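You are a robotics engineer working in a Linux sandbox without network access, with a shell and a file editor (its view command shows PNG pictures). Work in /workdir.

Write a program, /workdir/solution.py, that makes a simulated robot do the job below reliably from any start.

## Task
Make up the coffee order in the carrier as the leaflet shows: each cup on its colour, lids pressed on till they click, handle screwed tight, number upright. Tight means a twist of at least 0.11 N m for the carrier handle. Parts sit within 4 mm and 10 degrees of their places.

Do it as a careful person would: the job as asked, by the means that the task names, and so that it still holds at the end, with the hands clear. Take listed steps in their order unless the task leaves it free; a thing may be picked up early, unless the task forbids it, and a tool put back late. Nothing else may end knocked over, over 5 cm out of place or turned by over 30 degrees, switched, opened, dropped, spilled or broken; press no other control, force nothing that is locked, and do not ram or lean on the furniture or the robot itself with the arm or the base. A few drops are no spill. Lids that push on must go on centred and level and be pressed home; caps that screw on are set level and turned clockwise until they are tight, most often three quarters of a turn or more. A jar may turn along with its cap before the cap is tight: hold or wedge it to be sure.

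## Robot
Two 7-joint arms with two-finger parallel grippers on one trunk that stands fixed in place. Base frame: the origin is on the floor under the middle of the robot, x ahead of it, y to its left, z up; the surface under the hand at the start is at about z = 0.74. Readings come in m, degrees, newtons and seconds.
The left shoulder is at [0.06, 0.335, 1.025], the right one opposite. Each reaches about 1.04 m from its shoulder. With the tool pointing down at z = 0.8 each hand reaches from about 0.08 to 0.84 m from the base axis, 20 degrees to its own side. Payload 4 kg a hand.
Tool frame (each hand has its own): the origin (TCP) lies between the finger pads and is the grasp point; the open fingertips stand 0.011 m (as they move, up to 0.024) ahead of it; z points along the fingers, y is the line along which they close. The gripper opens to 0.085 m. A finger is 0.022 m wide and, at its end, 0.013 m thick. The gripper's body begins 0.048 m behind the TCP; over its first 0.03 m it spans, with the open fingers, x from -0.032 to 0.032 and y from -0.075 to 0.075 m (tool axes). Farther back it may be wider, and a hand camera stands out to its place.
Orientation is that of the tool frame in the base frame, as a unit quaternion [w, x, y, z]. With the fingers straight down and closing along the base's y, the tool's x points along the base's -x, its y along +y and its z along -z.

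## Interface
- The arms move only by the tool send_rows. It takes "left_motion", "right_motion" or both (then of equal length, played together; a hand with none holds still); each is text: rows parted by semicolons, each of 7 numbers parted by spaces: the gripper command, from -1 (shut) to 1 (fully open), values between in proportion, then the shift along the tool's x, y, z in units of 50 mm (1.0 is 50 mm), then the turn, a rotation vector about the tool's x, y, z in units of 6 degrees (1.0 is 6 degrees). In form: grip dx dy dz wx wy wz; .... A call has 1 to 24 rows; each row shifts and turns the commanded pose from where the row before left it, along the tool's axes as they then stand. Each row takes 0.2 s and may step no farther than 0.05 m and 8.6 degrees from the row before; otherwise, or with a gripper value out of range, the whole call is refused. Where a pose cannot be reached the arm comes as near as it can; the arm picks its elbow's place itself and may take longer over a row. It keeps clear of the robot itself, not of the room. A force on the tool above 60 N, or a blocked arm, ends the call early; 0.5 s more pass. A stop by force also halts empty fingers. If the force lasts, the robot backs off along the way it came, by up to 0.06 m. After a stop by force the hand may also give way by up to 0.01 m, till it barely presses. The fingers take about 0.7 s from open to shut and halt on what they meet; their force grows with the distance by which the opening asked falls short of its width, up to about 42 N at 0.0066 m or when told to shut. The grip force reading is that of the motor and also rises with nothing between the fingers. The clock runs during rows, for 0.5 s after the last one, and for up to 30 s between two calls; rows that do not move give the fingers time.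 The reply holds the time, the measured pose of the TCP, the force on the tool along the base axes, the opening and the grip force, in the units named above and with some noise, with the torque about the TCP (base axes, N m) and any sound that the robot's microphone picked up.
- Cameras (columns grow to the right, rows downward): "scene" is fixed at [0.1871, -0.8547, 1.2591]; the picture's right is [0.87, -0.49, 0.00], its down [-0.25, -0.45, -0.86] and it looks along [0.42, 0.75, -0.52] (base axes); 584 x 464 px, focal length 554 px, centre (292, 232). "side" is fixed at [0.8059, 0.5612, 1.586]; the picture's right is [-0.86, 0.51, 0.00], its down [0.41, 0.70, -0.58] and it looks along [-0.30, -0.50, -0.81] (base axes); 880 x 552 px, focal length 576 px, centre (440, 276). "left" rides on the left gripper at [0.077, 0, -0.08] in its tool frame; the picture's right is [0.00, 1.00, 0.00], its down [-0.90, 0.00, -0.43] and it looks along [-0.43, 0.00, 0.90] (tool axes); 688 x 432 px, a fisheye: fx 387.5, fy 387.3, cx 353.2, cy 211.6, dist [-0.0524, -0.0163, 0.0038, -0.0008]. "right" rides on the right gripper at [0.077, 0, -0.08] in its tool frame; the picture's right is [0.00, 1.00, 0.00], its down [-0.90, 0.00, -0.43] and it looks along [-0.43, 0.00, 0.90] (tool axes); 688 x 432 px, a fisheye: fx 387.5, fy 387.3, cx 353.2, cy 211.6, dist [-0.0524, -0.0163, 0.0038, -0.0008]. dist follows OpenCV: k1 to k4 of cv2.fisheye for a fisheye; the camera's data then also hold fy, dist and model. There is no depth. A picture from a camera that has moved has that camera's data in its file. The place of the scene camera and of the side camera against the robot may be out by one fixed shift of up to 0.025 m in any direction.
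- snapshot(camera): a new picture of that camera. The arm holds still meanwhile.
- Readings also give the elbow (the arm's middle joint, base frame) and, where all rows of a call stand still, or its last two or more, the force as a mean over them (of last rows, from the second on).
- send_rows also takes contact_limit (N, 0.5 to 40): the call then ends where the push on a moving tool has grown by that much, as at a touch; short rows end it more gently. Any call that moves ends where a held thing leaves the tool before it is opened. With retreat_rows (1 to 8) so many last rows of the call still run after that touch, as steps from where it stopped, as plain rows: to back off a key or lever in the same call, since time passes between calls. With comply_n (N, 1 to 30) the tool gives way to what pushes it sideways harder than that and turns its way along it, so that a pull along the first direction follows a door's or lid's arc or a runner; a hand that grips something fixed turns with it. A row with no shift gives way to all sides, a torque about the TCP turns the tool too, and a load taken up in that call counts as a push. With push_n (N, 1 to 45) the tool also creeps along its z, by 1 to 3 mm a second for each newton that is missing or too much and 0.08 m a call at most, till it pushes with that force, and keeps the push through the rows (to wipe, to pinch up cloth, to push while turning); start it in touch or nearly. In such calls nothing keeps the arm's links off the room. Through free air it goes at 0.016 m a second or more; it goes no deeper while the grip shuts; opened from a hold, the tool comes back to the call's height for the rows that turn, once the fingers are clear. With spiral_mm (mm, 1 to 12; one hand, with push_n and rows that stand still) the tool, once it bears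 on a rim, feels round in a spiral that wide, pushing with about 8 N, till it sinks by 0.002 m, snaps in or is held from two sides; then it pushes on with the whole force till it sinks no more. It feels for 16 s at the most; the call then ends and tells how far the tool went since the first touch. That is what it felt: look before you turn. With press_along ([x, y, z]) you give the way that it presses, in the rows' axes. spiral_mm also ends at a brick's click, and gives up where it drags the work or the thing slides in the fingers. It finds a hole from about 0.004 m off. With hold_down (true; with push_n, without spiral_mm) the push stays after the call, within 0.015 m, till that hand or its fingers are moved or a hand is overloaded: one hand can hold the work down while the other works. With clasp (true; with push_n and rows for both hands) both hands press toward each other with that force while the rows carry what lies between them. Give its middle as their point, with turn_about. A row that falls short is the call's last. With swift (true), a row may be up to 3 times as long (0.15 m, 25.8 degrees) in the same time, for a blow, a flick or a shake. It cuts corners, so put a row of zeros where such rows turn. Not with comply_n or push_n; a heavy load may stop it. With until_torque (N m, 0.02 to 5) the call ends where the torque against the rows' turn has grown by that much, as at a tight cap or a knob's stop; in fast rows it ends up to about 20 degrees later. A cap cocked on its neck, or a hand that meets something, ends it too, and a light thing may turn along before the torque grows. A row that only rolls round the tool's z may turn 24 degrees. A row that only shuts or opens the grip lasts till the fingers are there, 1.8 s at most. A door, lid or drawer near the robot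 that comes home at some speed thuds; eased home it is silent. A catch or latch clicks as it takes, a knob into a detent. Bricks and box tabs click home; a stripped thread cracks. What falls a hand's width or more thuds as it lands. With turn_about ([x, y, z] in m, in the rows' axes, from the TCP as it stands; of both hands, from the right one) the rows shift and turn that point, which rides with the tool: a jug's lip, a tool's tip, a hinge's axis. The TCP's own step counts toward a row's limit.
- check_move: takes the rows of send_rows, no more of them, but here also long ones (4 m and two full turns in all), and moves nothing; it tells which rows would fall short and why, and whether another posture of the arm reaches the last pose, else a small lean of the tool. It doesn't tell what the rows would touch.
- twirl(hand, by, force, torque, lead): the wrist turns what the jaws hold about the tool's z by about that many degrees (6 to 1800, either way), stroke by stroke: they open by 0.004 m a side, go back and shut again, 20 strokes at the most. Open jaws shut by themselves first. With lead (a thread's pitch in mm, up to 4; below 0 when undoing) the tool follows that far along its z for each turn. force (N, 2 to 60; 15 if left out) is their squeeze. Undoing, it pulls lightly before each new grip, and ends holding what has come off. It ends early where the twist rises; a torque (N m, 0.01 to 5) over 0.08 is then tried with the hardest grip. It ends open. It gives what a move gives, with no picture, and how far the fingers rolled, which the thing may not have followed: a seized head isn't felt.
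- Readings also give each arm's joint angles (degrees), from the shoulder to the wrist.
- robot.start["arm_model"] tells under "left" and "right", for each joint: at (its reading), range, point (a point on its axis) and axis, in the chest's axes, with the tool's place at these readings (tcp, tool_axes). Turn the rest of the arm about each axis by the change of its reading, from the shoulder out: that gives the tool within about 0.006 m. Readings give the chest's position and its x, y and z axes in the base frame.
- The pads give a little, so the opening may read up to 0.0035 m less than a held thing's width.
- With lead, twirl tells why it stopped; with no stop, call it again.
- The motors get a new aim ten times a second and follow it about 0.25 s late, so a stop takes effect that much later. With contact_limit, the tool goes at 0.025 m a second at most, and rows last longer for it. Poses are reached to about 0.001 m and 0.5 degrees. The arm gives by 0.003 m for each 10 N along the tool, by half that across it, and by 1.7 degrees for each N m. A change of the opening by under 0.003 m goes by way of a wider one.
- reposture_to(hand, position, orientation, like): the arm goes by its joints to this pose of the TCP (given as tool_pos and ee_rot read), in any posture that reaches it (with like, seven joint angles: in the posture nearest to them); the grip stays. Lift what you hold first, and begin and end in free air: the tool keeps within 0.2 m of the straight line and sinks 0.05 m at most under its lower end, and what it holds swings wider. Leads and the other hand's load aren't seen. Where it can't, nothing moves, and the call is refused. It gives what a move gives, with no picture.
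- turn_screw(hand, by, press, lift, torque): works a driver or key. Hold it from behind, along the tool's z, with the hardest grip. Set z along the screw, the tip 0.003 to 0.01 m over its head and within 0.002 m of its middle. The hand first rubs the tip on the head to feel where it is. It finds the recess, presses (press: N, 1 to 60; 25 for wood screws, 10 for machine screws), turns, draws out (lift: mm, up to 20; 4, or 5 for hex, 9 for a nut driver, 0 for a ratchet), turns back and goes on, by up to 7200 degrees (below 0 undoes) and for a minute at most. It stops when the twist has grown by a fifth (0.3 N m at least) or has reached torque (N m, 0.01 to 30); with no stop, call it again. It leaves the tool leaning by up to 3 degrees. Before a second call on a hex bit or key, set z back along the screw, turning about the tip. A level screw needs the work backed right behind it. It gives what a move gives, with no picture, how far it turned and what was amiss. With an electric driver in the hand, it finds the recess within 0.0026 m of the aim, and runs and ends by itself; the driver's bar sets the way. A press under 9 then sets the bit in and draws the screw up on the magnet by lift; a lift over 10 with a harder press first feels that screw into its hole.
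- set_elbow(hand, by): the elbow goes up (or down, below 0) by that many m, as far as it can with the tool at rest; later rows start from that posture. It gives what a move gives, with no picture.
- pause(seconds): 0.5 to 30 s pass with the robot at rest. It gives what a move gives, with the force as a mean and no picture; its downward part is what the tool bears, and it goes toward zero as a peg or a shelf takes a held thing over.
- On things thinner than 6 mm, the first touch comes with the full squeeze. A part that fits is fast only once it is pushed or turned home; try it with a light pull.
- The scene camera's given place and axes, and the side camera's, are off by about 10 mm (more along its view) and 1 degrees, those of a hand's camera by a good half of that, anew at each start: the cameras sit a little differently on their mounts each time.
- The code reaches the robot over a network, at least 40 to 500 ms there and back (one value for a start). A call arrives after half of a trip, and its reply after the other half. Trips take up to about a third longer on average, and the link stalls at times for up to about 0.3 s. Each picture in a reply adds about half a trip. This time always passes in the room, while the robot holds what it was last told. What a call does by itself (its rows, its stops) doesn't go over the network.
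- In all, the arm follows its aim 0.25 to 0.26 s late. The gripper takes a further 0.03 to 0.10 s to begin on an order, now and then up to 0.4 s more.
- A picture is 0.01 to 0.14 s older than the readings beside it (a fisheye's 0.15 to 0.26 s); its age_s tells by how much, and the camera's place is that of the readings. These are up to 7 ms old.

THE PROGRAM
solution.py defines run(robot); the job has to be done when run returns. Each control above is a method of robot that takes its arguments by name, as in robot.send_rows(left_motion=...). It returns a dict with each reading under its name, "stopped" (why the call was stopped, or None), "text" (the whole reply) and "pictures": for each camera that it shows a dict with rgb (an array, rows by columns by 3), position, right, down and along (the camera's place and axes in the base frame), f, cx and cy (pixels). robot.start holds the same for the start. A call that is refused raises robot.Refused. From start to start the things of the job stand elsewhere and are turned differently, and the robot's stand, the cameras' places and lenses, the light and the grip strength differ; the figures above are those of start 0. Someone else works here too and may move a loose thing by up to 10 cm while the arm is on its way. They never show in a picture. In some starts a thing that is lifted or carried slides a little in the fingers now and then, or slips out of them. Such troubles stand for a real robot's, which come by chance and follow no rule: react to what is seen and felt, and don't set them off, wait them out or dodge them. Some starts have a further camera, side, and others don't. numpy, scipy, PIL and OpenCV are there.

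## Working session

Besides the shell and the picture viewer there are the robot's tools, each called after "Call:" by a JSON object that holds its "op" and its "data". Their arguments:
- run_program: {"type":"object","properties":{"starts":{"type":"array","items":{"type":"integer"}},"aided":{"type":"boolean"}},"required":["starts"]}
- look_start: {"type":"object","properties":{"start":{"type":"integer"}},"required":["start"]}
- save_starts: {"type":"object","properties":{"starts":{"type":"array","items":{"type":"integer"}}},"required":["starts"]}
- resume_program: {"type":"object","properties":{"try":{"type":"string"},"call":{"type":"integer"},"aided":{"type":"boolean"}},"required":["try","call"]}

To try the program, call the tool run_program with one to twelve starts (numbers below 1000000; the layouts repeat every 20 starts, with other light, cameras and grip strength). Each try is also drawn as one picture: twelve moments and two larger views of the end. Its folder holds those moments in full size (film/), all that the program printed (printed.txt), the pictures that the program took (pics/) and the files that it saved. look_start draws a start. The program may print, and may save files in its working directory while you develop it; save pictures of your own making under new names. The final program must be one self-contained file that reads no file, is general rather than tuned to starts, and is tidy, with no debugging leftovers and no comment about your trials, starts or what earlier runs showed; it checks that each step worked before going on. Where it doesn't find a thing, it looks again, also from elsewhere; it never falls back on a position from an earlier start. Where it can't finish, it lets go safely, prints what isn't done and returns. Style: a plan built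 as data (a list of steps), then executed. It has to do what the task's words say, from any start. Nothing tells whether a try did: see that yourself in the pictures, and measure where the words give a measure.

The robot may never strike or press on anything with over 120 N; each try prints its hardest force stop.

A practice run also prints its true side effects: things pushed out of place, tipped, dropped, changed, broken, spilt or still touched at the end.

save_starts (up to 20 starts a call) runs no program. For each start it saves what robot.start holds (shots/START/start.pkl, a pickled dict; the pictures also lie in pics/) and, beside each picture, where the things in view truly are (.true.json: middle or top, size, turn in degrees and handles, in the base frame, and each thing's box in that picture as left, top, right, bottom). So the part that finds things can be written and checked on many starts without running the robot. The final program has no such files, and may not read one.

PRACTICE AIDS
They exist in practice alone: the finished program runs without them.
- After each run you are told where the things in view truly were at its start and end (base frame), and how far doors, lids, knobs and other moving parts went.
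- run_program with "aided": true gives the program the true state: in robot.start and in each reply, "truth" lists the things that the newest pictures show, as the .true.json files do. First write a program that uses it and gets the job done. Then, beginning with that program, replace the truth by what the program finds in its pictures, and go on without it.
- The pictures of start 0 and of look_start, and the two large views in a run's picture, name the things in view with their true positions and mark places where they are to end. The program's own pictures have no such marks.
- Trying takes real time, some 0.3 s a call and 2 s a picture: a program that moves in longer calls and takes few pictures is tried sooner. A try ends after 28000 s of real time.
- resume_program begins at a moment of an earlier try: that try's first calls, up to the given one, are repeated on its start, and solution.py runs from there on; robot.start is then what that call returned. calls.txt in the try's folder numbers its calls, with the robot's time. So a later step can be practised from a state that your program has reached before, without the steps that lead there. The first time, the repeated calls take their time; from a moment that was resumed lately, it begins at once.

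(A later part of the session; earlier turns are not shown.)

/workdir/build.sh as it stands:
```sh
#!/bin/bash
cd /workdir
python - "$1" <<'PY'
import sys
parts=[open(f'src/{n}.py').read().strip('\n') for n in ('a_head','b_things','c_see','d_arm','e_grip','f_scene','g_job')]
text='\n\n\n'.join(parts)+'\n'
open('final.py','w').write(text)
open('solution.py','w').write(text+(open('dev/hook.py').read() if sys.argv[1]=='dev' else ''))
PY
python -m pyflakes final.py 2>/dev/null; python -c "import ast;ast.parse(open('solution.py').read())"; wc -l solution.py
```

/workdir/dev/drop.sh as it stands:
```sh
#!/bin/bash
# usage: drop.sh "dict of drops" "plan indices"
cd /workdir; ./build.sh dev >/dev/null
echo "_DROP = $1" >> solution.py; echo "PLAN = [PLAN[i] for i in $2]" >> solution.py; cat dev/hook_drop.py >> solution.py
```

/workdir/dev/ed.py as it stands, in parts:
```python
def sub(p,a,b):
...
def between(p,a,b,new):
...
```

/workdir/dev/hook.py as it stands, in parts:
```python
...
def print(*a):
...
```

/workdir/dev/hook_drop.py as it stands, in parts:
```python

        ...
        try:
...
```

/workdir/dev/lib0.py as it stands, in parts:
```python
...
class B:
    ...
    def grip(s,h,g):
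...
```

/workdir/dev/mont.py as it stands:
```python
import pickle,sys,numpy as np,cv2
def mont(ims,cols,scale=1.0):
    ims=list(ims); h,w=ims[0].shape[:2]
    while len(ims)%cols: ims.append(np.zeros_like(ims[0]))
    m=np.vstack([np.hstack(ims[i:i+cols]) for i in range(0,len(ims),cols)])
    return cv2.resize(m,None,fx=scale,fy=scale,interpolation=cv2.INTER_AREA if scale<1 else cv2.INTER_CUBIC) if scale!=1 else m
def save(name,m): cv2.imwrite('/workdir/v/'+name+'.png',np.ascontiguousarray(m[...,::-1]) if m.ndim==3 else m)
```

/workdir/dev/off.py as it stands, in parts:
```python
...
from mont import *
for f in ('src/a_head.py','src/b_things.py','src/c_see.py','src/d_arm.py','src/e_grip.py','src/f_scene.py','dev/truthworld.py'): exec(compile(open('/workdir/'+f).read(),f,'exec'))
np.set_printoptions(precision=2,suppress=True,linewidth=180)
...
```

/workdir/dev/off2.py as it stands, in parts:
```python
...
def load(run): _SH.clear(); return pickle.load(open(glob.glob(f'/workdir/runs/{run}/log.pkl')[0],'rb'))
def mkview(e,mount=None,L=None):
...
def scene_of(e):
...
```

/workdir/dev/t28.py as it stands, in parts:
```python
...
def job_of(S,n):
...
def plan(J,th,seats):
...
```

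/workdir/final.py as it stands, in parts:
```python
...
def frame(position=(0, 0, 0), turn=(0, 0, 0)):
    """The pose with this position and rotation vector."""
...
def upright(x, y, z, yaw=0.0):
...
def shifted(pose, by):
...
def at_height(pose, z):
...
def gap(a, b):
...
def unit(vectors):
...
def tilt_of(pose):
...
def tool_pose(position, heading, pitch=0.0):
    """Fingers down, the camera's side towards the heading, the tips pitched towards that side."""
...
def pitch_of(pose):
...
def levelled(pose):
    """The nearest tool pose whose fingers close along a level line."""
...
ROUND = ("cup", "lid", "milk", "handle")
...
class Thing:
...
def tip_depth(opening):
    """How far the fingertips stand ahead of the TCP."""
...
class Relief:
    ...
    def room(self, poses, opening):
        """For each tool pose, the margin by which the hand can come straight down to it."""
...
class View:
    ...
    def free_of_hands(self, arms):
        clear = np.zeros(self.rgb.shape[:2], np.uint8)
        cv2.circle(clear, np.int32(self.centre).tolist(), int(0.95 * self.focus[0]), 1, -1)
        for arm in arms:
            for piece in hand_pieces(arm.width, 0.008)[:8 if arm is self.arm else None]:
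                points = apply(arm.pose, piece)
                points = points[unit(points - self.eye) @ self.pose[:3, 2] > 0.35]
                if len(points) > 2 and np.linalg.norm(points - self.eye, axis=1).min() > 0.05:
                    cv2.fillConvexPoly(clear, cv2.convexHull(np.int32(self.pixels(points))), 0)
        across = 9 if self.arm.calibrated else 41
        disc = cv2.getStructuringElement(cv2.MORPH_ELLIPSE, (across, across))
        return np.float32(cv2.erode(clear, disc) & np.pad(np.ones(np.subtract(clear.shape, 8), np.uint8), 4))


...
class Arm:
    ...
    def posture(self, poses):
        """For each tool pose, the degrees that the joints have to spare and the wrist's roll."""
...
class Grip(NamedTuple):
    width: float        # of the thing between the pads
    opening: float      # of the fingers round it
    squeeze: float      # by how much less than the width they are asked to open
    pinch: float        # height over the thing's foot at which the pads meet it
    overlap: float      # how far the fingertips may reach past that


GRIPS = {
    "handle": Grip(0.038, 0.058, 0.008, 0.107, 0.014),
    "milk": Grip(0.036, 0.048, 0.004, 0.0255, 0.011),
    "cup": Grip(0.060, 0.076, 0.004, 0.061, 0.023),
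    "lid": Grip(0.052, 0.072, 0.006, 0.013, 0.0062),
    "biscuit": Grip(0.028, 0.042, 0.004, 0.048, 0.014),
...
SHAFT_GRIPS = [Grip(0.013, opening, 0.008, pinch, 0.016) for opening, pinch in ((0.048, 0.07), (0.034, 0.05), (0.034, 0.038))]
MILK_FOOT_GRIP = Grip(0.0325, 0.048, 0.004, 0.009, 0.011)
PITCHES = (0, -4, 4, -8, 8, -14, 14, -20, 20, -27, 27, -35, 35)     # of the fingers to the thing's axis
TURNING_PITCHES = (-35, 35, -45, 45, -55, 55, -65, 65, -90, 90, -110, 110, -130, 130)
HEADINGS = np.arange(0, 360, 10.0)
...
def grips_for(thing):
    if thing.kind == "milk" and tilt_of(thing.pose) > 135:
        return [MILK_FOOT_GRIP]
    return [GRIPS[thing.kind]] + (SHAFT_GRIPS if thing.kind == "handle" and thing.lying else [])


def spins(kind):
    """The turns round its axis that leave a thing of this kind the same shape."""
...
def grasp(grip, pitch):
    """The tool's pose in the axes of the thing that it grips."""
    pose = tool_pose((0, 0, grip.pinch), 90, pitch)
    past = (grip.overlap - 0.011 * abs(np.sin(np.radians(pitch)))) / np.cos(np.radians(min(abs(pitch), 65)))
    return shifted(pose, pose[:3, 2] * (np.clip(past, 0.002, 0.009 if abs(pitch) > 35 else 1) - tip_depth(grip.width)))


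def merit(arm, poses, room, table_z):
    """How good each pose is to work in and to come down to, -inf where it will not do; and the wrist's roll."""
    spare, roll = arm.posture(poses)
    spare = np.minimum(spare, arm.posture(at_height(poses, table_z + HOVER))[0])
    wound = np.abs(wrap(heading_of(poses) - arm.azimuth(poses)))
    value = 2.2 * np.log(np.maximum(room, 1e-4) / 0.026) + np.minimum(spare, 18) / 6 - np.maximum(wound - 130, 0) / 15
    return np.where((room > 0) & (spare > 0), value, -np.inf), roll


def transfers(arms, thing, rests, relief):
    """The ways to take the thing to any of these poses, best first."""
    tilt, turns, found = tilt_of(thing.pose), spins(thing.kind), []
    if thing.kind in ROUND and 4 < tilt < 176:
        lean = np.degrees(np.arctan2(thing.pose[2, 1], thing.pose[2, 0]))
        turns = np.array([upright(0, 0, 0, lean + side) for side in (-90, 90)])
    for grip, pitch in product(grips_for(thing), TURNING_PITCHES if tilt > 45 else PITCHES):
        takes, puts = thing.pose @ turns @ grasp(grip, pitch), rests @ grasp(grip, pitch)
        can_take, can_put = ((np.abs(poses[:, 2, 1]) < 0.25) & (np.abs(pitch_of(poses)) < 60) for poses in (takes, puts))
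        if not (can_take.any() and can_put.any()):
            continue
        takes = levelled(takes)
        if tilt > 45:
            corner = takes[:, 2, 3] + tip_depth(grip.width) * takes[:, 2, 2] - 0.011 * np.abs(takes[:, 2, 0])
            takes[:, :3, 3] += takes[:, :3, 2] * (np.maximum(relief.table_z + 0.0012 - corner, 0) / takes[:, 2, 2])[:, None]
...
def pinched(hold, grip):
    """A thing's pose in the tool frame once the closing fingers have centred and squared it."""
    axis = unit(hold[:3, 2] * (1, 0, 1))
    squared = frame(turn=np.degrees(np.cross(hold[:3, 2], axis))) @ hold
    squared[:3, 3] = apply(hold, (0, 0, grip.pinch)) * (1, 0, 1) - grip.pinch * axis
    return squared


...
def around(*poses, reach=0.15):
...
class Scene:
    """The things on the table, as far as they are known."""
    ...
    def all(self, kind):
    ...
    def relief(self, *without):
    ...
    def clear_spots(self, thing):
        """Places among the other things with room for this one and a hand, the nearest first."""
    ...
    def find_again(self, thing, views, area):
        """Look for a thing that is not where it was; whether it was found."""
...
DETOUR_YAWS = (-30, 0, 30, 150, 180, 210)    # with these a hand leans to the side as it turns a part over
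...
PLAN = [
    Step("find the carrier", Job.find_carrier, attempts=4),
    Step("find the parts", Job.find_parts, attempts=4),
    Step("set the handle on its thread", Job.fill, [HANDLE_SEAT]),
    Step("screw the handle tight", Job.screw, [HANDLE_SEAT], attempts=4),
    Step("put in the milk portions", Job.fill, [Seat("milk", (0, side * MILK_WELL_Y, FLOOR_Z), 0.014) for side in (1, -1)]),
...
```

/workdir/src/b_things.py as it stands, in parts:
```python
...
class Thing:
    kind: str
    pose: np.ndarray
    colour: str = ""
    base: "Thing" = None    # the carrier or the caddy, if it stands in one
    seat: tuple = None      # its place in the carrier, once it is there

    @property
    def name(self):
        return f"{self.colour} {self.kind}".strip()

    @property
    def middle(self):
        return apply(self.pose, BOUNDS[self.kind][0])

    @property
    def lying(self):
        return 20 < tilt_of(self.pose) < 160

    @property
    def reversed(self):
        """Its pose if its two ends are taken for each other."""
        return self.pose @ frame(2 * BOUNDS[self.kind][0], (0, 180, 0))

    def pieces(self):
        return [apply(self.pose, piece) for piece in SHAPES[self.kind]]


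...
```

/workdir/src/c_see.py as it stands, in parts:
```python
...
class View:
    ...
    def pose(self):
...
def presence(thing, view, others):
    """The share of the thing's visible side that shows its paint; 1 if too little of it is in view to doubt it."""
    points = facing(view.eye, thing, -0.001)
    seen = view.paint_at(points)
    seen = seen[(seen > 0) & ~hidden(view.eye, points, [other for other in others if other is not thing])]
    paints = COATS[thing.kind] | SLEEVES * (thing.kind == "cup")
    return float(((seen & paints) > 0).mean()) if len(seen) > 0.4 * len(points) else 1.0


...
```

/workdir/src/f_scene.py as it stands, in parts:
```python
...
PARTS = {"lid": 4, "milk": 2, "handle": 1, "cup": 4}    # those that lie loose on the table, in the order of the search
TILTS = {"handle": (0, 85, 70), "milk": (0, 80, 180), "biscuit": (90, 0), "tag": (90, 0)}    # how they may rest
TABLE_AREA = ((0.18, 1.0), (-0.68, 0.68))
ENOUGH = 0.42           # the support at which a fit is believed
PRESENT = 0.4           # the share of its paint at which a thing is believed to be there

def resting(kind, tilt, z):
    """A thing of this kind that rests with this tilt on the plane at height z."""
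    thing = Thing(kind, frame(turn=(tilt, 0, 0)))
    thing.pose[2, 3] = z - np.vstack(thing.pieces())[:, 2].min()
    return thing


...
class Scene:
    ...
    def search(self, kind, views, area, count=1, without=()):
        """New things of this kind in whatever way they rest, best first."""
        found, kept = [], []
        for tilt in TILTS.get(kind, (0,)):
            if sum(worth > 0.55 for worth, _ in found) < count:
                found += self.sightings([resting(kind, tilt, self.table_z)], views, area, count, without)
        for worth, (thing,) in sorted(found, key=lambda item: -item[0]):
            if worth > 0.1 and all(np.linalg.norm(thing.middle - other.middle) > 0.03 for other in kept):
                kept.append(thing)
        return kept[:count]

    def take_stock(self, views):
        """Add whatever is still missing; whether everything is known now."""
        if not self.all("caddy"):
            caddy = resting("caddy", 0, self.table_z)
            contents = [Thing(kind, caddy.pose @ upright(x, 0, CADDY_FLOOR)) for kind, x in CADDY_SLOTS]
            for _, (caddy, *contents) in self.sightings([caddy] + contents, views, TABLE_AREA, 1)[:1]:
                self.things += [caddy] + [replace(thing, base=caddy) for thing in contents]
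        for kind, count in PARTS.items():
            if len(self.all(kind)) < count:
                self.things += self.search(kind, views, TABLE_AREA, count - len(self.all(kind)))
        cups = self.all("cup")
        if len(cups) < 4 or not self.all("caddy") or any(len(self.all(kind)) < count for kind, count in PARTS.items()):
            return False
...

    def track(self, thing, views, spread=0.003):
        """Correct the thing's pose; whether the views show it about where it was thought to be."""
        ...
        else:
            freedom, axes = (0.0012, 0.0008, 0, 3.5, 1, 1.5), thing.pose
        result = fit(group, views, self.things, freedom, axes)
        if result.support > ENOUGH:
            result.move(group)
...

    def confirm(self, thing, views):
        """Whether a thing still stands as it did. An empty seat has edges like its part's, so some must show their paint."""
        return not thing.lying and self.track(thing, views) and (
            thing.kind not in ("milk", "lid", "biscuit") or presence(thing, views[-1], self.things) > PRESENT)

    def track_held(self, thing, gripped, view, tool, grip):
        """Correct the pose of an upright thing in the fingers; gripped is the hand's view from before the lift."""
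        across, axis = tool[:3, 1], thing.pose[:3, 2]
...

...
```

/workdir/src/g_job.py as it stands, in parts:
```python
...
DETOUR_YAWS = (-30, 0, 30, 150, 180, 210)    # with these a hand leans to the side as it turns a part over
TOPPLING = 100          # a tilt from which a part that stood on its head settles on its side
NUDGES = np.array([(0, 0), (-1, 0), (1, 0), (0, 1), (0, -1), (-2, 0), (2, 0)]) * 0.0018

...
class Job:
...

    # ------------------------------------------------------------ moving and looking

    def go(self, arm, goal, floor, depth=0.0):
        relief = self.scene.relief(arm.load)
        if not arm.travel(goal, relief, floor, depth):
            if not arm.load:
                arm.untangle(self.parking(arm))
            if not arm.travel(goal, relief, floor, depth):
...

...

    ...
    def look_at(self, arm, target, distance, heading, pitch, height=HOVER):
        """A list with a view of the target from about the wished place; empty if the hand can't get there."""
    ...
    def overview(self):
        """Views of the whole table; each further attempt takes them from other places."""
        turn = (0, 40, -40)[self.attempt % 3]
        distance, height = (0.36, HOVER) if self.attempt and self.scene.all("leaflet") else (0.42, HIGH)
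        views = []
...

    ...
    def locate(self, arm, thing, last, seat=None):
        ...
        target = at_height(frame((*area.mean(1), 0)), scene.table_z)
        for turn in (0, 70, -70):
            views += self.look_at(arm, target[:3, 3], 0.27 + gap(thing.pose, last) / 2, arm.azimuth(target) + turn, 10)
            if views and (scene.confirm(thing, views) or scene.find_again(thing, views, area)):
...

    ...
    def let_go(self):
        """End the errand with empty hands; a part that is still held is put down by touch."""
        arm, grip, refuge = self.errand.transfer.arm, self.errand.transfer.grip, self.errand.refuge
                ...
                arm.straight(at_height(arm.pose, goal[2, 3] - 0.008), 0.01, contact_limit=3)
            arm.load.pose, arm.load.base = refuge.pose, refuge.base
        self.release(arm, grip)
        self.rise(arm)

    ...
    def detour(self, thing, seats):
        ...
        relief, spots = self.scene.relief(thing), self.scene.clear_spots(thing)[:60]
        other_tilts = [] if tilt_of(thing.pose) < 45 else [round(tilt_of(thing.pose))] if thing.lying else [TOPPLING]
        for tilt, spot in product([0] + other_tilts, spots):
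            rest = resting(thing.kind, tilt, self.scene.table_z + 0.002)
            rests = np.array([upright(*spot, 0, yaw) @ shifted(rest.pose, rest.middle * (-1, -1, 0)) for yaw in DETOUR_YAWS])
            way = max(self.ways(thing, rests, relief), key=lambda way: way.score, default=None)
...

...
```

```bash
cd /workdir; cat > dev/t32.py <<'E'
exec(open('/workdir/dev/off2.py').read())
import collections
R=collections.defaultdict(list)
_s=Scene.sightings
def sightings(self,*a,**k):
    r=_s(self,*a,**k); OUT.extend(r); return r
Scene.sightings=sightings
for run in sorted(glob.glob('/workdir/runs/02[56]_*')):
    L=load(run.split('/')[-1])
    for e in L[16:]:
        if e['errand'] is None or e['hold'] is not None or e['tool'][2,3]<0.9: continue
        S=scene_of(e); th=S.things[e['errand']]
        if th.base is not None or th.kind not in ROUND: continue
        if th.kind in('lid','cup') and e['n']%2: continue
        was=th.middle; OUT=[]
        S.find_again(th,[mkview(e,L=L)],around(th.pose,reach=0.08))
        R[th.kind].append(round(max([w for w,c in OUT if np.linalg.norm(c[0].middle-was)<0.01],default=0),2))
for k in R: print(k,sorted(R[k]))
E
time python dev/t32.py
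```

```text
handle [0, 0.28, 0.28, 0.3, 0.35, 0.37, 0.38, 0.38, 0.41, 0.42]
milk [0, 0, 0, 0, 0.49, 0.5, 0.51, 0.51, 0.51, 0.52, 0.52, 0.52, 0.52, 0.52, 0.52, 0.53, 0.54, 0.54, 0.54, 0.54, 0.54, 0.54, 0.55, 0.55]
cup [0.15, 0.3, 0.32, 0.34, 0.34, 0.34, 0.34, 0.35, 0.35, 0.36, 0.36, 0.37, 0.39, 0.41, 0.46, 0.46]
lid [0.3, 0.48, 0.51, 0.51, 0.51, 0.51, 0.51, 0.52, 0.52, 0.52, 0.52, 0.52, 0.52, 0.52, 0.52, 0.53]
real	1m40.124s
user	1m52.885s
sys	0m2.978s
```

```bash
cd /workdir; rm -rf src_bak6; cp -r src src_bak6; cat dev/ed.py; cat > /tmp/e1.py <<'E'
exec(open('/workdir/dev/ed.py').read())
# ---- grips
sub('e_grip','''    overlap: float      # how far the fingertips may reach past that
''','''    overlap: float      # how far the fingertips may reach past that
    by_ends: bool = False

    @property
    def axes(self):
        """In those of the thing: the pads meet it at their origin, close along x and come from above."""
        return frame((0, 0, self.pinch), (0, 90 * self.by_ends, 0))
''')
sub('e_grip','''MILK_FOOT_GRIP = Grip(0.0325, 0.048, 0.004, 0.009, 0.011)
''','''MILK_FOOT_GRIP = Grip(0.0325, 0.048, 0.004, 0.009, 0.011)
END_GRIP = Grip(0.060, 0.072, 0.004, 0.03, 0.014, by_ends=True)
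''')
sub('e_grip','''    return [GRIPS[thing.kind]] + (SHAFT_GRIPS if thing.kind == "handle" and thing.lying else [])
''','''    further = {"handle": SHAFT_GRIPS, "biscuit": [END_GRIP], "tag": [END_GRIP]}
    return [GRIPS[thing.kind]] + further.get(thing.kind, []) * thing.lying
''')
sub('e_grip','''    pose = tool_pose((0, 0, grip.pinch), 90, pitch)
''','''    pose = grip.axes @ tool_pose((0, 0, 0), 90, pitch)
''')
sub('e_grip','''def merit(''','''def off_the_table(poses, grip, table_z):
    """The tool poses, drawn back where the fingertips would close below the table's top."""
    corner = poses[:, 2, 3] + tip_depth(grip.width) * poses[:, 2, 2] - 0.011 * np.abs(poses[:, 2, 0])
    return shifted(poses, poses[:, :3, 2] * (np.maximum(table_z + 0.0006 - corner, 0) / np.minimum(poses[:, 2, 2], -0.1))[:, None])


def merit(''')
between('e_grip','''    for grip, pitch in product(grips_for(thing), TURNING''','''        for arm in arms:
            take_merit''','''    for grip, pitch in product(grips_for(thing), PITCHES + TURNING_PITCHES * (tilt > 45)):
        takes, puts = thing.pose @ turns @ grasp(grip, pitch), rests @ grasp(grip, pitch)
        can_take, can_put = ((np.abs(poses[:, 2, 1]) < 0.25) & (np.abs(pitch_of(poses)) < 60) for poses in (takes, puts))
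        if not (can_take.any() and can_put.any()):
            continue
        takes, puts = (off_the_table(levelled(poses), grip, relief.table_z) for poses in (takes, puts))
        take_room = np.where(can_take, relief.room(takes, grip.opening), -1)
        put_room = np.where(can_put, relief.room(puts, max(grip.opening, GRIPS[thing.kind].opening)), -1)
''')
between('e_grip','''    axis = unit(hold[:3, 2] * (1, 0, 1))''',None,'''    axes = hold @ grip.axes
    squaring = np.degrees(np.cross(axes[:3, 2], unit(axes[:3, 2] * (1, 0, 1))))
    return frame(axes[:3, 3] * (1, 0, 1), squaring) @ frame(-axes[:3, 3]) @ hold
''')
E
grep -n "def between" -A12 dev/ed.py | head -0
```

```text
def sub(p,a,b):
    p='/workdir/'+p; s=open(p).read(); assert s.count(a)==1,(p,a,s.count(a)); open(p,'w').write(s.replace(a,b))
def between(p,a,b,new):
    p='/workdir/'+p; s=open(p).read(); i=s.index(a); j=s.index(b,i) if b else len(s); open(p,'w').write(s[:i]+new+s[j:])
```

```bash
cd /workdir; diff -rq src src_bak6; ls -la /tmp/e1.py; head -5 /tmp/e1.py; wc -l solution.py
```

```text
-rw-r--r-- 1 agent agent 2565 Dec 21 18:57 /tmp/e1.py
exec(open('/workdir/dev/ed.py').read())
# ---- grips
sub('e_grip','''    overlap: float      # how far the fingertips may reach past that
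''','''    overlap: float      # how far the fingertips may reach past that
    by_ends: bool = False
1777 solution.py
```

```bash
cd /workdir; sed -i "s#sub('e_grip'#sub('src/e_grip.py'#; s#between('e_grip'#between('src/e_grip.py'#" /tmp/e1.py; python /tmp/e1.py
cat > /tmp/e2.py <<'E'
exec(open('/workdir/dev/ed.py').read())
C,F,G='src/c_see.py','src/f_scene.py','src/g_job.py'
sub(C,'''shows its paint; 1 if too little of it is in view to doubt it."""''','''shows its paint; nan if too little of it is in view to tell."""''')
sub(C,'''if len(seen) > 0.4 * len(points) else 1.0''','''if len(seen) > 0.4 * len(points) else np.nan''')
sub(F,'''TILTS = {"handle": (0, 85, 70), "milk": (0, 80, 180), "biscuit": (90, 0), "tag": (90, 0)}    # how they may rest
''','''STANCES = {                                             # the tilts and spins in which they may rest
    "handle": [(0, 0), (85, 0), (70, 0)], "milk": [(0, 0), (80, 0), (180, 0)],
    "biscuit": [(90, 0), (90, 90), (0, 0)], "tag": [(90, 0), (0, 0)]}
''')
sub(F,'''def resting(kind, tilt, z):
    """A thing of this kind that rests with this tilt on the plane at height z."""
    thing = Thing(kind, frame(turn=(tilt, 0, 0)))
''','''def resting(kind, z, tilt=0, spin=0):
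    """A thing of this kind that rests on the plane at height z."""
    thing = Thing(kind, frame(turn=(tilt, 0, 0)) @ upright(0, 0, 0, spin))
''')
sub(F,'''        for tilt in TILTS.get(kind, (0,)):
''','''        for stance in STANCES.get(kind, [(0, 0)]):
''')
sub(F,'''[resting(kind, tilt, self.table_z)]''','''[resting(kind, self.table_z, *stance)]''')
sub(F,'''        found, kept = [], []
''','''        found, kept, least = [], [], 0.25 if kind in ("biscuit", "tag") else 0.1
''')
sub(F,'''if worth > 0.1 and all''','''if worth > least and all''')
sub(F,'''resting("caddy", 0, self.table_z)''','''resting("caddy", self.table_z)''')
sub(F,'''        else:
            freedom, axes = (0.0012, 0.0008, 0, 3.5, 1, 1.5), thing.pose
''','''        elif thing.base:
            freedom, axes = (0.0012, 0.0008, 0, 3.5, 1, 1.5), thing.pose
        else:
            freedom = (spread, spread, 0, 0, 0, 6)
''')
between(F,'''    def confirm(''','''    def track_held''','''    def confirm(self, thing, views):
        """Whether a thing still stands as it did. An empty seat has edges like its part's, so a part must show its paint."""
        least = PRESENT / 5 if thing.kind == "tag" else PRESENT
        painted = thing.kind not in GRIPS or any(presence(thing, view, self.things) > least for view in views)
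        return painted and not thing.lying and self.track(thing, views)

''')
sub(G,'''rest = resting(thing.kind, tilt, self.scene.table_z + 0.002)''','''rest = resting(thing.kind, self.scene.table_z + 0.002, tilt)''')
sub(G,'''        turn = (0, 40, -40)[self.attempt % 3]
        distance, height''','''        turn = 40 * self.aside
        distance, height''')
sub(G,'''    # ------------------------------------------------------------ moving and looking
''','''    # ------------------------------------------------------------ moving and looking

    @property
    def aside(self):
        """The side to which this attempt shifts its views."""
        return (0, 1, -1)[self.attempt % 3]
''')
sub(G,'''        for turn in (0, 70, -70):
            views += self.look_at(arm, target[:3, 3]''','''        for turn in np.add((0, 70, -70), 25 * self.aside):
            views += self.look_at(arm, target[:3, 3]''')
sub(G,'''            arm.load.pose, arm.load.base = refuge.pose, refuge.base
''','''            if gap(at_height(arm.pose, 0), at_height(refuge.pose, 0)) > 0.1:
                refuge = replace(refuge, pose=upright(*arm.pose[:2, 3], self.scene.table_z), base=None)
            arm.load.pose, arm.load.base = refuge.pose, refuge.base
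''')
sub(G,'''a part that is still held is put down by touch."""''','''a part that is still held is put down by touch, a lost one lies near the hand."""''')
E
python /tmp/e2.py; ./build.sh dev; grep -n "resting(" dev/*.py | grep -v "^dev/t[0-9]\b" | head; cat dev/arms.py
```

```text
1773 solution.py
dev/keep.py:934:def resting(kind, tilt, z):
dev/keep.py:1006:                found += self.sightings([resting(kind, tilt, self.table_z)], views, area, count, without)
dev/keep.py:1012:            caddy = resting("caddy", 0, self.table_z)
dev/t28.py:11:        if th.kind=='milk' and tilt_of(th.pose)>95: y=np.degrees(np.arctan2(th.pose[1,2],th.pose[0,2]))+90; th.pose=upright(*th.pose[:2,3],0,y)@resting('milk',80,J.scene.table_z).pose
dev/t29.py:6:g=MILK_FOOT_GRIP; rest=resting('milk',80,S.table_z+0.002); rests=np.array([upright(*spots[0],0,y)@shifted(rest.pose,rest.middle*(-1,-1,0)) for y in DETOUR_YAWS])
def make_arms(n=0,rolls=(0,0)):
    st=pickle.load(open(f'/workdir/shots/{n}/start.pkl','rb'))
    class R: start=st
    link=Link(R); return [Arm(link,s) for s in ('left','right')]
```

```bash
cd /workdir; sed -i "s/resting('milk',80,J.scene.table_z)/resting('milk',J.scene.table_z,80)/" dev/t28.py; cat > dev/t33.py <<'E'
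__name__='x'
exec(open('/workdir/dev/t28.py').read())
for run,ns,xy,step in (('027_start103',[43],(0.57,-0.41),7),('027_start103',[43,44],(0.57,-0.41),7),('027_start105',[67],(0.66,-0.1),7),('027_start105',[67,68,69],(0.66,-0.1),7),('027_start105',[61,62],(0.57,-0.2),7),('027_start103',[165],(0.56,-0.27),8),('027_start105',[126,127],(0.6,-0.15),8)):
    L=load(run); e=L[ns[-1]]; vs=[mkview(L[n],L=L) for n in ns]; S=scene_of(e); th=S.things[e['errand']]; SUP.clear()
    if step==8:
        for b in S.all('biscuit'):
            if not b.seat: b.pose=upright(0.9,0.5,0.74)
    ok=S.find_again(th,vs,around(frame((*xy,0)))); print(run,ns,ok,th.name,th.middle,round(tilt_of(th.pose)),th.pose[2,:3],SUP,[ (t['centre'],t['tilt']) for t in e['truth'] if th.kind in t['name']])
    if ok: plan(job_of(S,int(run[-3:])%20),th,PLAN[step].seats[-1:])
E
time python dev/t33.py
```

```text
Traceback (most recent call last):
  File "/workdir/dev/t33.py", line 2, in <module>
    exec(open('/workdir/dev/t28.py').read())
    ~~~~^^^^^^^^^^^^^^^^^^^^^^^^^^^^^^^^^^^^
  File "<string>", line 1, in <module>
  File "<string>", line 4, in <module>
  File "final.py", line 185, in <module>
    @dataclass(eq=False)
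     ~~~~~~~~~^^^^^^^^^^
AttributeError: 'NoneType' object has no attribute '__dict__'. Did you mean: '__dir__'?

real	0m1.354s
user	0m0.958s
sys	0m0.199s
```

```bash
cd /workdir; sed -i 's/    base: "Thing" = None    # the carrier/    base: object = None     # the carrier/' src/b_things.py; ./build.sh dev; time python dev/t33.py
```

```text
1773 solution.py
027_start103 [43] True biscuit [ 0.569 -0.389  0.754] 90 [1.    0.02  0.002] [0.39, 0.65, 0.14, 0.09, 0.18] [([0.672, -0.414, 0.784], 0), ([0.568, -0.39, 0.754], 90)]
    no hand can bring the biscuit to its place 3
027_start103 [43, 44] True biscuit [ 0.57  -0.389  0.754] 91 [ 0.999  0.04  -0.01 ] [0.33, 0.8, 0.25] [([0.672, -0.414, 0.784], 0), ([0.568, -0.39, 0.754], 90)]
    no hand can bring the biscuit to its place 3
027_start105 [67] True biscuit [ 0.703 -0.109  0.754] 89 [ 0.999 -0.044  0.024] [0.14, 0.0, 0.56, 0.12, 0.22, 0.32, 0.25] [([0.464, 0.053, 0.775], 0), ([0.708, -0.107, 0.759], 90)]
    no hand can bring the biscuit to its place 5
027_start105 [67, 68, 69] True biscuit [ 0.728 -0.103  0.753] 91 [ 1.    -0.006 -0.016] [0.26, 0.42, 0.41, 0.35, 0.35, 0.44] [([0.464, 0.053, 0.775], 0), ([0.708, -0.107, 0.759], 90)]
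    no hand can bring the biscuit to its place 6
027_start105 [61, 62] True biscuit [ 0.532 -0.195  0.743] 92 [-0.018  0.999 -0.031] [0.75, 0.19, 0.07, 0.23, 0.48, 0.26, 0.2, 0.0, 0.09, 0.13] [([0.464, 0.053, 0.775], 0), ([0.533, -0.198, 0.745], 90)]
   direct right -10.1 33
027_start103 [165] True tag [ 0.544 -0.275  0.74 ] 92 [ 0.003  0.999 -0.038] [0.85, 0.24, 0.26, 0.02, 0.24, 0.33, 0.21, 0.25, 0.4, 0.17, 0.28, 0.08, 0.34] [([0.544, -0.275, 0.741], 90)]
   detour right 1.8 25 [ 0.547 -0.278  0.746] 92 3 s
   detour right -0.5 -37 [ 0.547 -0.318  0.742] 0 1 s
   direct right 4.5 0
027_start105 [126, 127] True tag [ 0.563 -0.166  0.74 ] 91 [ 0.014  1.    -0.016] [0.79, 0.19, 0.14, 0.05] [([0.564, -0.168, 0.741], 90)]
   detour right 1.1 24 [0.768 0.086 0.744] 91 4 s
   direct left -2.5 56
real	0m40.352s
user	0m40.932s
sys	0m1.032s
```

```bash
cd /workdir; cat > dev/t34.py <<'E'
__name__='x'
exec(open('/workdir/dev/t28.py').read())
L=load('027_start103'); e=L[44]; vs=[mkview(L[n],L=L) for n in (43,44)]; S=scene_of(e); th=S.things[e['errand']]
S.find_again(th,vs,around(frame((0.57,-0.41,0)))); J=job_of(S,3); relief=S.relief(th); spots=S.clear_spots(th); print(len(spots),spots[:3],th.pose)
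rest=resting('biscuit',S.table_z+0.002,90); rests=np.array([upright(*spots[0],0,y)@shifted(rest.pose,rest.middle*(-1,-1,0)) for y in DETOUR_YAWS])
for pitch in (0,20,-20,35,-35,45,-45,55,-55):
    g=END_GRIP; takes,puts=th.pose@spins('biscuit')@grasp(g,pitch),rests@grasp(g,pitch)
    print(pitch,pitch_of(takes).round(),pitch_of(puts).round(),end=' ')
    takes,puts=(off_the_table(levelled(p),g,S.table_z) for p in (takes,puts))
    print(relief.room(takes,g.opening),relief.room(puts,g.opening),J.arms[1].posture(takes)[0].round(),J.arms[1].posture(puts)[0].round())
E
python dev/t34.py
```

```text
14 [array([ 0.574, -0.359]), array([ 0.534, -0.359]), array([ 0.574, -0.319])] [[ 0.038 -0.989 -0.141  0.574]
 [-0.016  0.14  -0.99  -0.359]
 [ 0.999  0.04  -0.01   0.754]
 [ 0.     0.     0.     1.   ]]
0 [   2. -178.] [90. 90. 90. 90. 90. 90.] [ 0.008 -1.   ] [-1. -1. -1. -1. -1. -1.] [  20. -105.] [-500. -577. -467.    2.  -28.    9.]
20 [  22. -158.] [110. 110. 110. 110. 110. 110.] [ 0.008 -1.   ] [-1. -1. -1. -1. -1. -1.] [  4. -36.] [-459. -523. -432.   10.  -21.    8.]
-20 [-18. 162.] [70. 70. 70. 70. 70. 70.] [ 0.008 -1.   ] [-1. -1. -1. -1. -1. -1.] [  15. -307.] [-278. -346. -249.  -15.  -61.   -7.]
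35 [  37. -143.] [125. 125. 125. 125. 125. 125.] [-1. -1.] [-1. -1. -1. -1. -1. -1.] [ -6. -33.] [-466. -521. -442.   -2.  -26.   -2.]
-35 [-33. 147.] [55. 55. 55. 55. 55. 55.] [ 0.008 -1.   ] [-1.    -1.    -1.     0.012  0.008  0.008] [ -28. -420.] [-110. -168.  -85.  -23.  -65.  -13.]
45 [  47. -133.] [135. 135. 135. 135. 135. 135.] [-1. -1.] [-1. -1. -1. -1. -1. -1.] [-46. -30.] [-451. -499. -430.  -13.  -30.  -10.]
-45 [-43. 137.] [45. 45. 45. 45. 45. 45.] [ 0.012 -1.   ] [-1.    -1.    -1.     0.026  0.012  0.018] [ -49. -472.] [ -7. -44.  -2. -21. -52. -12.]
55 [  57. -123.] [145. 145. 145. 145. 145. 145.] [-1. -1.] [-1. -1. -1. -1. -1. -1.] [-158.  -27.] [-415. -454. -398.  -22.  -33.  -21.]
-55 [-53. 127.] [35. 35. 35. 35. 35. 35.] [-1. -1.] [-1.    -1.    -1.     0.026  0.026  0.026] [ -64. -502.] [ 11.  -4.  14. -11. -33.  -2.]
```

```bash
cd /workdir; cat > /tmp/e3.py <<'E'
exec(open('/workdir/dev/ed.py').read())
G='src/g_job.py'
between(G,'''        other_tilts = []''','''            rests = np.array''','''        tilt, stances = round(tilt_of(thing.pose)), [(0, 0)]
        if tilt > 45:
            stances += [(tilt, 0), (tilt, TOPPLING_SPIN)] if thing.lying else [(TOPPLING_TILT, 0)]
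        for (tilt, spin), spot in product(stances, spots):
            rest = resting(thing.kind, self.scene.table_z + 0.002, tilt, spin)
''')
sub(G,'''TOPPLING = 100          # a tilt from which a part that stood on its head settles on its side
''','''TOPPLING_TILT = 100     # from which a part that stood on its head settles on its side
TOPPLING_SPIN = 45      # from which one that stood on its long edge settles flat
''')
E
python /tmp/e3.py; ./build.sh dev; time python dev/t33.py
```

```text
1776 solution.py
027_start103 [43] True biscuit [ 0.569 -0.389  0.754] 90 [1.    0.02  0.002] [0.39, 0.65, 0.14, 0.09, 0.18] [([0.672, -0.414, 0.784], 0), ([0.568, -0.39, 0.754], 90)]
   detour right -2.8 -19 [ 0.586 -0.385  0.754] 90 5 s
   detour right -0.5 25 [ 0.561 -0.371  0.747] 90 1 s
   direct left -3.3 35
027_start103 [43, 44] True biscuit [ 0.57  -0.389  0.754] 91 [ 0.999  0.04  -0.01 ] [0.33, 0.8, 0.25] [([0.672, -0.414, 0.784], 0), ([0.568, -0.39, 0.754], 90)]
   detour right -2.8 -18 [ 0.559 -0.385  0.756] 91 4 s
   detour right -2.7 -10 [ 0.544 -0.319  0.748] 91 2 s
   direct left -2.9 34
027_start105 [67] True biscuit [ 0.703 -0.109  0.754] 89 [ 0.999 -0.044  0.024] [0.14, 0.0, 0.56, 0.12, 0.22, 0.32, 0.25] [([0.464, 0.053, 0.775], 0), ([0.708, -0.107, 0.759], 90)]
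    no hand can bring the biscuit to its place 25
027_start105 [67, 68, 69] True biscuit [ 0.728 -0.103  0.753] 91 [ 1.    -0.006 -0.016] [0.26, 0.42, 0.41, 0.35, 0.35, 0.44] [([0.464, 0.053, 0.775], 0), ([0.708, -0.107, 0.759], 90)]
    no hand can bring the biscuit to its place 26
027_start105 [61, 62] True biscuit [ 0.532 -0.195  0.743] 92 [-0.018  0.999 -0.031] [0.75, 0.19, 0.07, 0.23, 0.48, 0.26, 0.2, 0.0, 0.09, 0.13] [([0.464, 0.053, 0.775], 0), ([0.533, -0.198, 0.745], 90)]
   direct right -10.1 33
027_start103 [165] True tag [ 0.544 -0.275  0.74 ] 92 [ 0.003  0.999 -0.038] [0.85, 0.24, 0.26, 0.02, 0.24, 0.33, 0.21, 0.25, 0.4, 0.17, 0.28, 0.08, 0.34] [([0.544, -0.275, 0.741], 90)]
   detour right 1.8 25 [ 0.547 -0.278  0.746] 92 4 s
   detour right -0.5 -37 [ 0.547 -0.318  0.742] 0 2 s
   direct right 4.5 0
027_start105 [126, 127] True tag [ 0.563 -0.166  0.74 ] 91 [ 0.014  1.    -0.016] [0.79, 0.19, 0.14, 0.05] [([0.564, -0.168, 0.741], 90)]
   detour right 1.1 24 [0.768 0.086 0.744] 91 7 s
   direct left -2.5 56
real	1m37.929s
user	1m36.350s
sys	0m1.163s
```

```bash
cd /workdir; dev/drop.sh "{'biscuit':[0.4,0,0,0,0.5],'tag':[-0.35]}" "[0,1,2,7,8]"
```

```text
(no output)
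```

Call:
{"op": "run_program", "data": {"starts": [103,105,111,112], "aided": true}}

```text
start 103: the program ran to its end; ended at 756 s after 420 calls; force stops 0; side effects: none; picture: runs/028_start103/film.png
truly, at the start (base frame, m): cup carrier middle [0.549, -0.12, 0.754], turned -90.0 degrees; red espresso cup middle [0.518, 0.312, 0.771], turned -68.0 degrees; green espresso cup middle [0.613, 0.318, 0.771], turned -15.0 degrees; blue espresso cup middle [0.662, 0.13, 0.771], turned 87.0 degrees; yellow espresso cup middle [0.751, -0.192, 0.771], turned -109.0 degrees; milk portion middle [0.784, 0.241, 0.753], turned 3.0 degrees; wrapped biscuit middle [0.672, -0.414, 0.784], turned -91.0 degrees; milk portion middle [0.514, 0.055, 0.753], turned 106.0 degrees; wrapped biscuit middle [0.671, -0.479, 0.784], turned -91.0 degrees; number tag middle [0.673, -0.342, 0.784], turned -91.0 degrees; espresso lid middle [0.423, -0.3, 0.748], turned -56.0 degrees; espresso lid middle [0.513, -0.454, 0.748], turned 94.0 degrees; espresso lid middle [0.828, -0.416, 0.748], turned 40.0 degrees; espresso lid middle [0.549, -0.575, 0.748], turned -169.0 degrees; carrier handle middle [0.525, -0.367, 0.797], turned -41.0 degrees; wooden caddy middle [0.673, -0.384, 0.755], turned -91.0 degrees
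truly, at the end (base frame, m): cup carrier middle [0.549, -0.12, 0.754], turned -90.0 degrees; red espresso cup middle [0.518, 0.312, 0.771], turned -68.0 degrees; green espresso cup middle [0.613, 0.318, 0.771], turned -15.0 degrees; blue espresso cup middle [0.662, 0.13, 0.771], turned 87.0 degrees; yellow espresso cup middle [0.751, -0.192, 0.771], turned -109.0 degrees; milk portion middle [0.784, 0.241, 0.753], turned 3.0 degrees; wrapped biscuit middle [0.463, -0.195, 0.775], turned 92.0 degrees; milk portion middle [0.514, 0.055, 0.753], turned 106.0 degrees; wrapped biscuit middle [0.509, -0.241, 0.749], turned 64.0 degrees; number tag middle [0.544, -0.322, 0.741], turned 174.0 degrees; espresso lid middle [0.423, -0.3, 0.748], turned -56.0 degrees; espresso lid middle [0.513, -0.454, 0.748], turned 94.0 degrees; espresso lid middle [0.828, -0.416, 0.748], turned 40.0 degrees; espresso lid middle [0.549, -0.575, 0.748], turned -169.0 degrees; carrier handle middle [0.564, -0.12, 0.815], turned -8.0 degrees; hazelnut syrup bottle middle [0.55, 0.75, 0.812], turned -90.0 degrees
put in the biscuits: the right hand did not arrive: forced drop
put in the biscuits: the right hand did not arrive: stopped in row 15 (right hand): the held thing left the tool; the commanded pose is now the measured one
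put in the biscuits: the biscuit had to be set aside first
put in the biscuits: the biscuit had to be set aside first
put in the biscuits: the right hand did not arrive: forced drop
put in the biscuits: no hand can bring the biscuit to its place
put in the biscuits: the biscuit had to be set aside first
put in the biscuits: no hand can bring the biscuit to its place
put in the biscuits: no hand can bring the biscuit to its place
put in the biscuits: no hand can bring the biscuit to its place
FAILED put in the biscuits
put in the number tag: the right hand did not arrive: forced drop
put in the number tag: the fingers did not close on the tag
put in the number tag: the fingers did not close on the tag
put in the number tag: the tag had to be set aside first
put in the number tag: the fingers did not close on the tag
put in the number tag: the right hand did not arrive: stopped in row 24 (right hand): the held thing left the tool; the commanded pose is now the measured one
put in the number tag: the right hand did not arrive: stopped in row 16 (right hand): the held thing left the tool; the commanded pose is now the measured one
put in the number tag: the fingers did not close on the tag
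put in the number tag: the fingers did not close on the tag
put in the number tag: the fingers did not close on the tag
FAILED put in the number tag
The order is made up.

start 105: the program ran to its end; ended at 1103 s after 570 calls; force stops 0; side effects: none; picture: runs/028_start105/film.png
truly, at the start (base frame, m): cup carrier middle [0.549, -0.02, 0.754], turned -90.0 degrees; red espresso cup middle [0.561, 0.186, 0.771], turned -44.0 degrees; green espresso cup middle [0.583, 0.45, 0.771], turned 122.0 degrees; blue espresso cup middle [0.705, 0.394, 0.771], turned -61.0 degrees; yellow espresso cup middle [0.594, 0.287, 0.771], turned -125.0 degrees; milk portion middle [0.647, 0.142, 0.753], turned -46.0 degrees; wrapped biscuit middle [0.708, -0.234, 0.784], turned -102.0 degrees; milk portion middle [0.706, 0.227, 0.753], turned -138.0 degrees; wrapped biscuit middle [0.694, -0.297, 0.784], turned -102.0 degrees; number tag middle [0.723, -0.163, 0.784], turned -102.0 degrees; espresso lid middle [0.467, -0.215, 0.748], turned 80.0 degrees; espresso lid middle [0.479, -0.325, 0.748], turned -163.0 degrees; espresso lid middle [0.595, -0.234, 0.748], turned 162.0 degrees; espresso lid middle [0.62, -0.404, 0.748], turned -23.0 degrees; carrier handle middle [0.733, 0.056, 0.797], turned 36.0 degrees; wooden caddy middle [0.714, -0.205, 0.755], turned -102.0 degrees
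truly, at the end (base frame, m): cup carrier middle [0.549, -0.019, 0.754], turned -90.0 degrees; red espresso cup middle [0.561, 0.186, 0.771], turned -44.0 degrees; green espresso cup middle [0.583, 0.45, 0.771], turned 122.0 degrees; blue espresso cup middle [0.705, 0.394, 0.771], turned -61.0 degrees; yellow espresso cup middle [0.594, 0.287, 0.771], turned -125.0 degrees; milk portion middle [0.647, 0.142, 0.753], turned -46.0 degrees; wrapped biscuit middle [0.708, -0.234, 0.784], turned -102.0 degrees; milk portion middle [0.706, 0.227, 0.753], turned -138.0 degrees; wrapped biscuit middle [0.608, -0.245, 0.786], turned -97.0 degrees; number tag middle [0.462, -0.019, 0.775], turned 90.0 degrees; espresso lid middle [0.467, -0.215, 0.748], turned 80.0 degrees; espresso lid middle [0.479, -0.325, 0.748], turned -163.0 degrees; espresso lid middle [0.595, -0.234, 0.748], turned 162.0 degrees; espresso lid middle [0.62, -0.404, 0.748], turned -23.0 degrees; carrier handle middle [0.564, -0.019, 0.815], turned 26.0 degrees
put in the biscuits: the right hand did not arrive: forced drop
put in the biscuits: the biscuit is not to be seen
put in the biscuits: the fingers did not close on the biscuit
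put in the biscuits: the biscuit is not to be seen
put in the biscuits: the biscuit is not to be seen
put in the biscuits: the fingers did not close on the biscuit
put in the biscuits: the biscuit is not to be seen
put in the biscuits: the biscuit is not to be seen
put in the biscuits: the fingers did not close on the biscuit
put in the biscuits: the biscuit is not to be seen
FAILED put in the biscuits
put in the number tag: the right hand did not arrive: forced drop
put in the number tag: the tag had to be set aside first
put in the number tag: the fingers did not close on the tag
put in the number tag: the fingers did not close on the tag
put in the number tag: the fingers did not close on the tag
put in the number tag: the fingers did not close on the tag
put in the number tag: the fingers did not close on the tag
The order is made up.

start 111: the program ran to its end; ended at 380 s after 208 calls; force stops 0; side effects: none; picture: runs/028_start111/film.png
truly, at the start (base frame, m): cup carrier middle [0.401, -0.013, 0.754], turned -90.0 degrees; red espresso cup middle [0.337, 0.173, 0.771], turned 171.0 degrees; green espresso cup middle [0.431, 0.205, 0.771], turned -134.0 degrees; blue espresso cup middle [0.481, 0.408, 0.771], turned -179.0 degrees; yellow espresso cup middle [0.652, 0.309, 0.771], turned -103.0 degrees; milk portion middle [0.579, 0.196, 0.753], turned 48.0 degrees; wrapped biscuit middle [0.538, -0.319, 0.784], turned -98.0 degrees; milk portion middle [0.555, 0.299, 0.753], turned -27.0 degrees; wrapped biscuit middle [0.529, -0.383, 0.784], turned -98.0 degrees; number tag middle [0.548, -0.248, 0.784], turned -98.0 degrees; espresso lid middle [0.4, -0.194, 0.748], turned -107.0 degrees; espresso lid middle [0.303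, -0.375, 0.748], turned -45.0 degrees; espresso lid middle [0.459, -0.485, 0.748], turned -139.0 degrees; espresso lid middle [0.415, -0.324, 0.748], turned 65.0 degrees; carrier handle middle [0.493, -0.328, 0.797], turned -178.0 degrees; order leaflet middle [0.772, -0.058, 0.873], turned -93.0 degrees
truly, at the end (base frame, m): cup carrier middle [0.402, -0.014, 0.754], turned -90.0 degrees; red espresso cup middle [0.337, 0.173, 0.771], turned 171.0 degrees; green espresso cup middle [0.431, 0.205, 0.771], turned -134.0 degrees; blue espresso cup middle [0.481, 0.408, 0.771], turned -179.0 degrees; yellow espresso cup middle [0.652, 0.309, 0.771], turned -103.0 degrees; milk portion middle [0.579, 0.196, 0.753], turned 48.0 degrees; wrapped biscuit middle [0.317, -0.089, 0.775], turned -90.0 degrees; milk portion middle [0.555, 0.299, 0.753], turned -27.0 degrees; wrapped biscuit middle [0.315, 0.059, 0.775], turned -89.0 degrees; number tag middle [0.315, -0.015, 0.775], turned 90.0 degrees; espresso lid middle [0.4, -0.194, 0.748], turned -107.0 degrees; espresso lid middle [0.303, -0.375, 0.748], turned -45.0 degrees; espresso lid middle [0.459, -0.485, 0.748], turned -139.0 degrees; espresso lid middle [0.418, -0.331, 0.748], turned 69.0 degrees; carrier handle middle [0.417, -0.014, 0.815], turned -138.0 degrees; wooden caddy middle [0.541, -0.291, 0.755], turned -98.0 degrees
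put in the biscuits: the right hand did not arrive: forced drop
put in the biscuits: there is no room for the fingers round the biscuit
put in the number tag: the right hand did not arrive: forced drop
The order is made up.

start 112: the program ran to its end; ended at 638 s after 330 calls; force stops 0; side effects: none; picture: runs/028_start112/film.png
truly, at the start (base frame, m): cup carrier middle [0.448, 0.017, 0.754], turned -89.0 degrees; red espresso cup middle [0.424, 0.202, 0.771], turned 179.0 degrees; green espresso cup middle [0.438, 0.409, 0.771], turned 103.0 degrees; blue espresso cup middle [0.39, 0.285, 0.771], turned -100.0 degrees; yellow espresso cup middle [0.708, 0.381, 0.771], turned -88.0 degrees; milk portion middle [0.621, 0.259, 0.753], turned -169.0 degrees; wrapped biscuit middle [0.61, -0.317, 0.784], turned -91.0 degrees; milk portion middle [0.618, 0.169, 0.753], turned 56.0 degrees; wrapped biscuit middle [0.609, -0.382, 0.784], turned -91.0 degrees; number tag middle [0.611, -0.245, 0.784], turned -91.0 degrees; espresso lid middle [0.377, -0.194, 0.748], turned -19.0 degrees; espresso lid middle [0.419, -0.4, 0.748], turned -153.0 degrees; espresso lid middle [0.626, -0.076, 0.748], turned -68.0 degrees; espresso lid middle [0.493, -0.277, 0.748], turned -20.0 degrees; carrier handle middle [0.713, -0.363, 0.797], turned -55.0 degrees; wooden caddy middle [0.61, -0.287, 0.755], turned -91.0 degrees
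truly, at the end (base frame, m): cup carrier middle [0.449, 0.017, 0.754], turned -89.0 degrees; red espresso cup middle [0.424, 0.202, 0.771], turned 179.0 degrees; green espresso cup middle [0.438, 0.409, 0.771], turned 103.0 degrees; blue espresso cup middle [0.39, 0.285, 0.771], turned -100.0 degrees; yellow espresso cup middle [0.708, 0.381, 0.771], turned -88.0 degrees; milk portion middle [0.621, 0.259, 0.753], turned -169.0 degrees; wrapped biscuit middle [0.365, -0.058, 0.775], turned -89.0 degrees; milk portion middle [0.618, 0.169, 0.753], turned 56.0 degrees; wrapped biscuit middle [0.486, -0.2, 0.754], turned -4.0 degrees; number tag middle [0.722, -0.165, 0.741], turned -150.0 degrees; espresso lid middle [0.377, -0.194, 0.748], turned -19.0 degrees; espresso lid middle [0.419, -0.4, 0.748], turned -153.0 degrees; espresso lid middle [0.626, -0.076, 0.748], turned -68.0 degrees; espresso lid middle [0.492, -0.278, 0.748], turned -20.0 degrees; carrier handle middle [0.464, 0.017, 0.815], turned -14.0 degrees; wooden caddy middle [0.61, -0.287, 0.755], turned -91.0 degrees
put in the biscuits: the right hand did not arrive: forced drop
put in the biscuits: the right hand did not arrive: stopped in row 20 (right hand): the held thing left the tool; the commanded pose is now the measured one
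put in the biscuits: no hand can bring the biscuit to its place
put in the biscuits: no hand can bring the biscuit to its place
put in the biscuits: no hand can bring the biscuit to its place
put in the biscuits: no hand can bring the biscuit to its place
put in the biscuits: no hand can bring the biscuit to its place
put in the biscuits: no hand can bring the biscuit to its place
put in the biscuits: no hand can bring the biscuit to its place
put in the biscuits: no hand can bring the biscuit to its place
FAILED put in the biscuits
put in the number tag: the right hand did not arrive: forced drop
put in the number tag: the fingers did not close on the tag
put in the number tag: the fingers did not close on the tag
put in the number tag: the fingers did not close on the tag
put in the number tag: the fingers did not close on the tag
put in the number tag: the fingers did not close on the tag
put in the number tag: the fingers did not close on the tag
put in the number tag: the fingers did not close on the tag
put in the number tag: the fingers did not close on the tag
put in the number tag: the tag had to be set aside first
FAILED put in the number tag
The order is made up.
```

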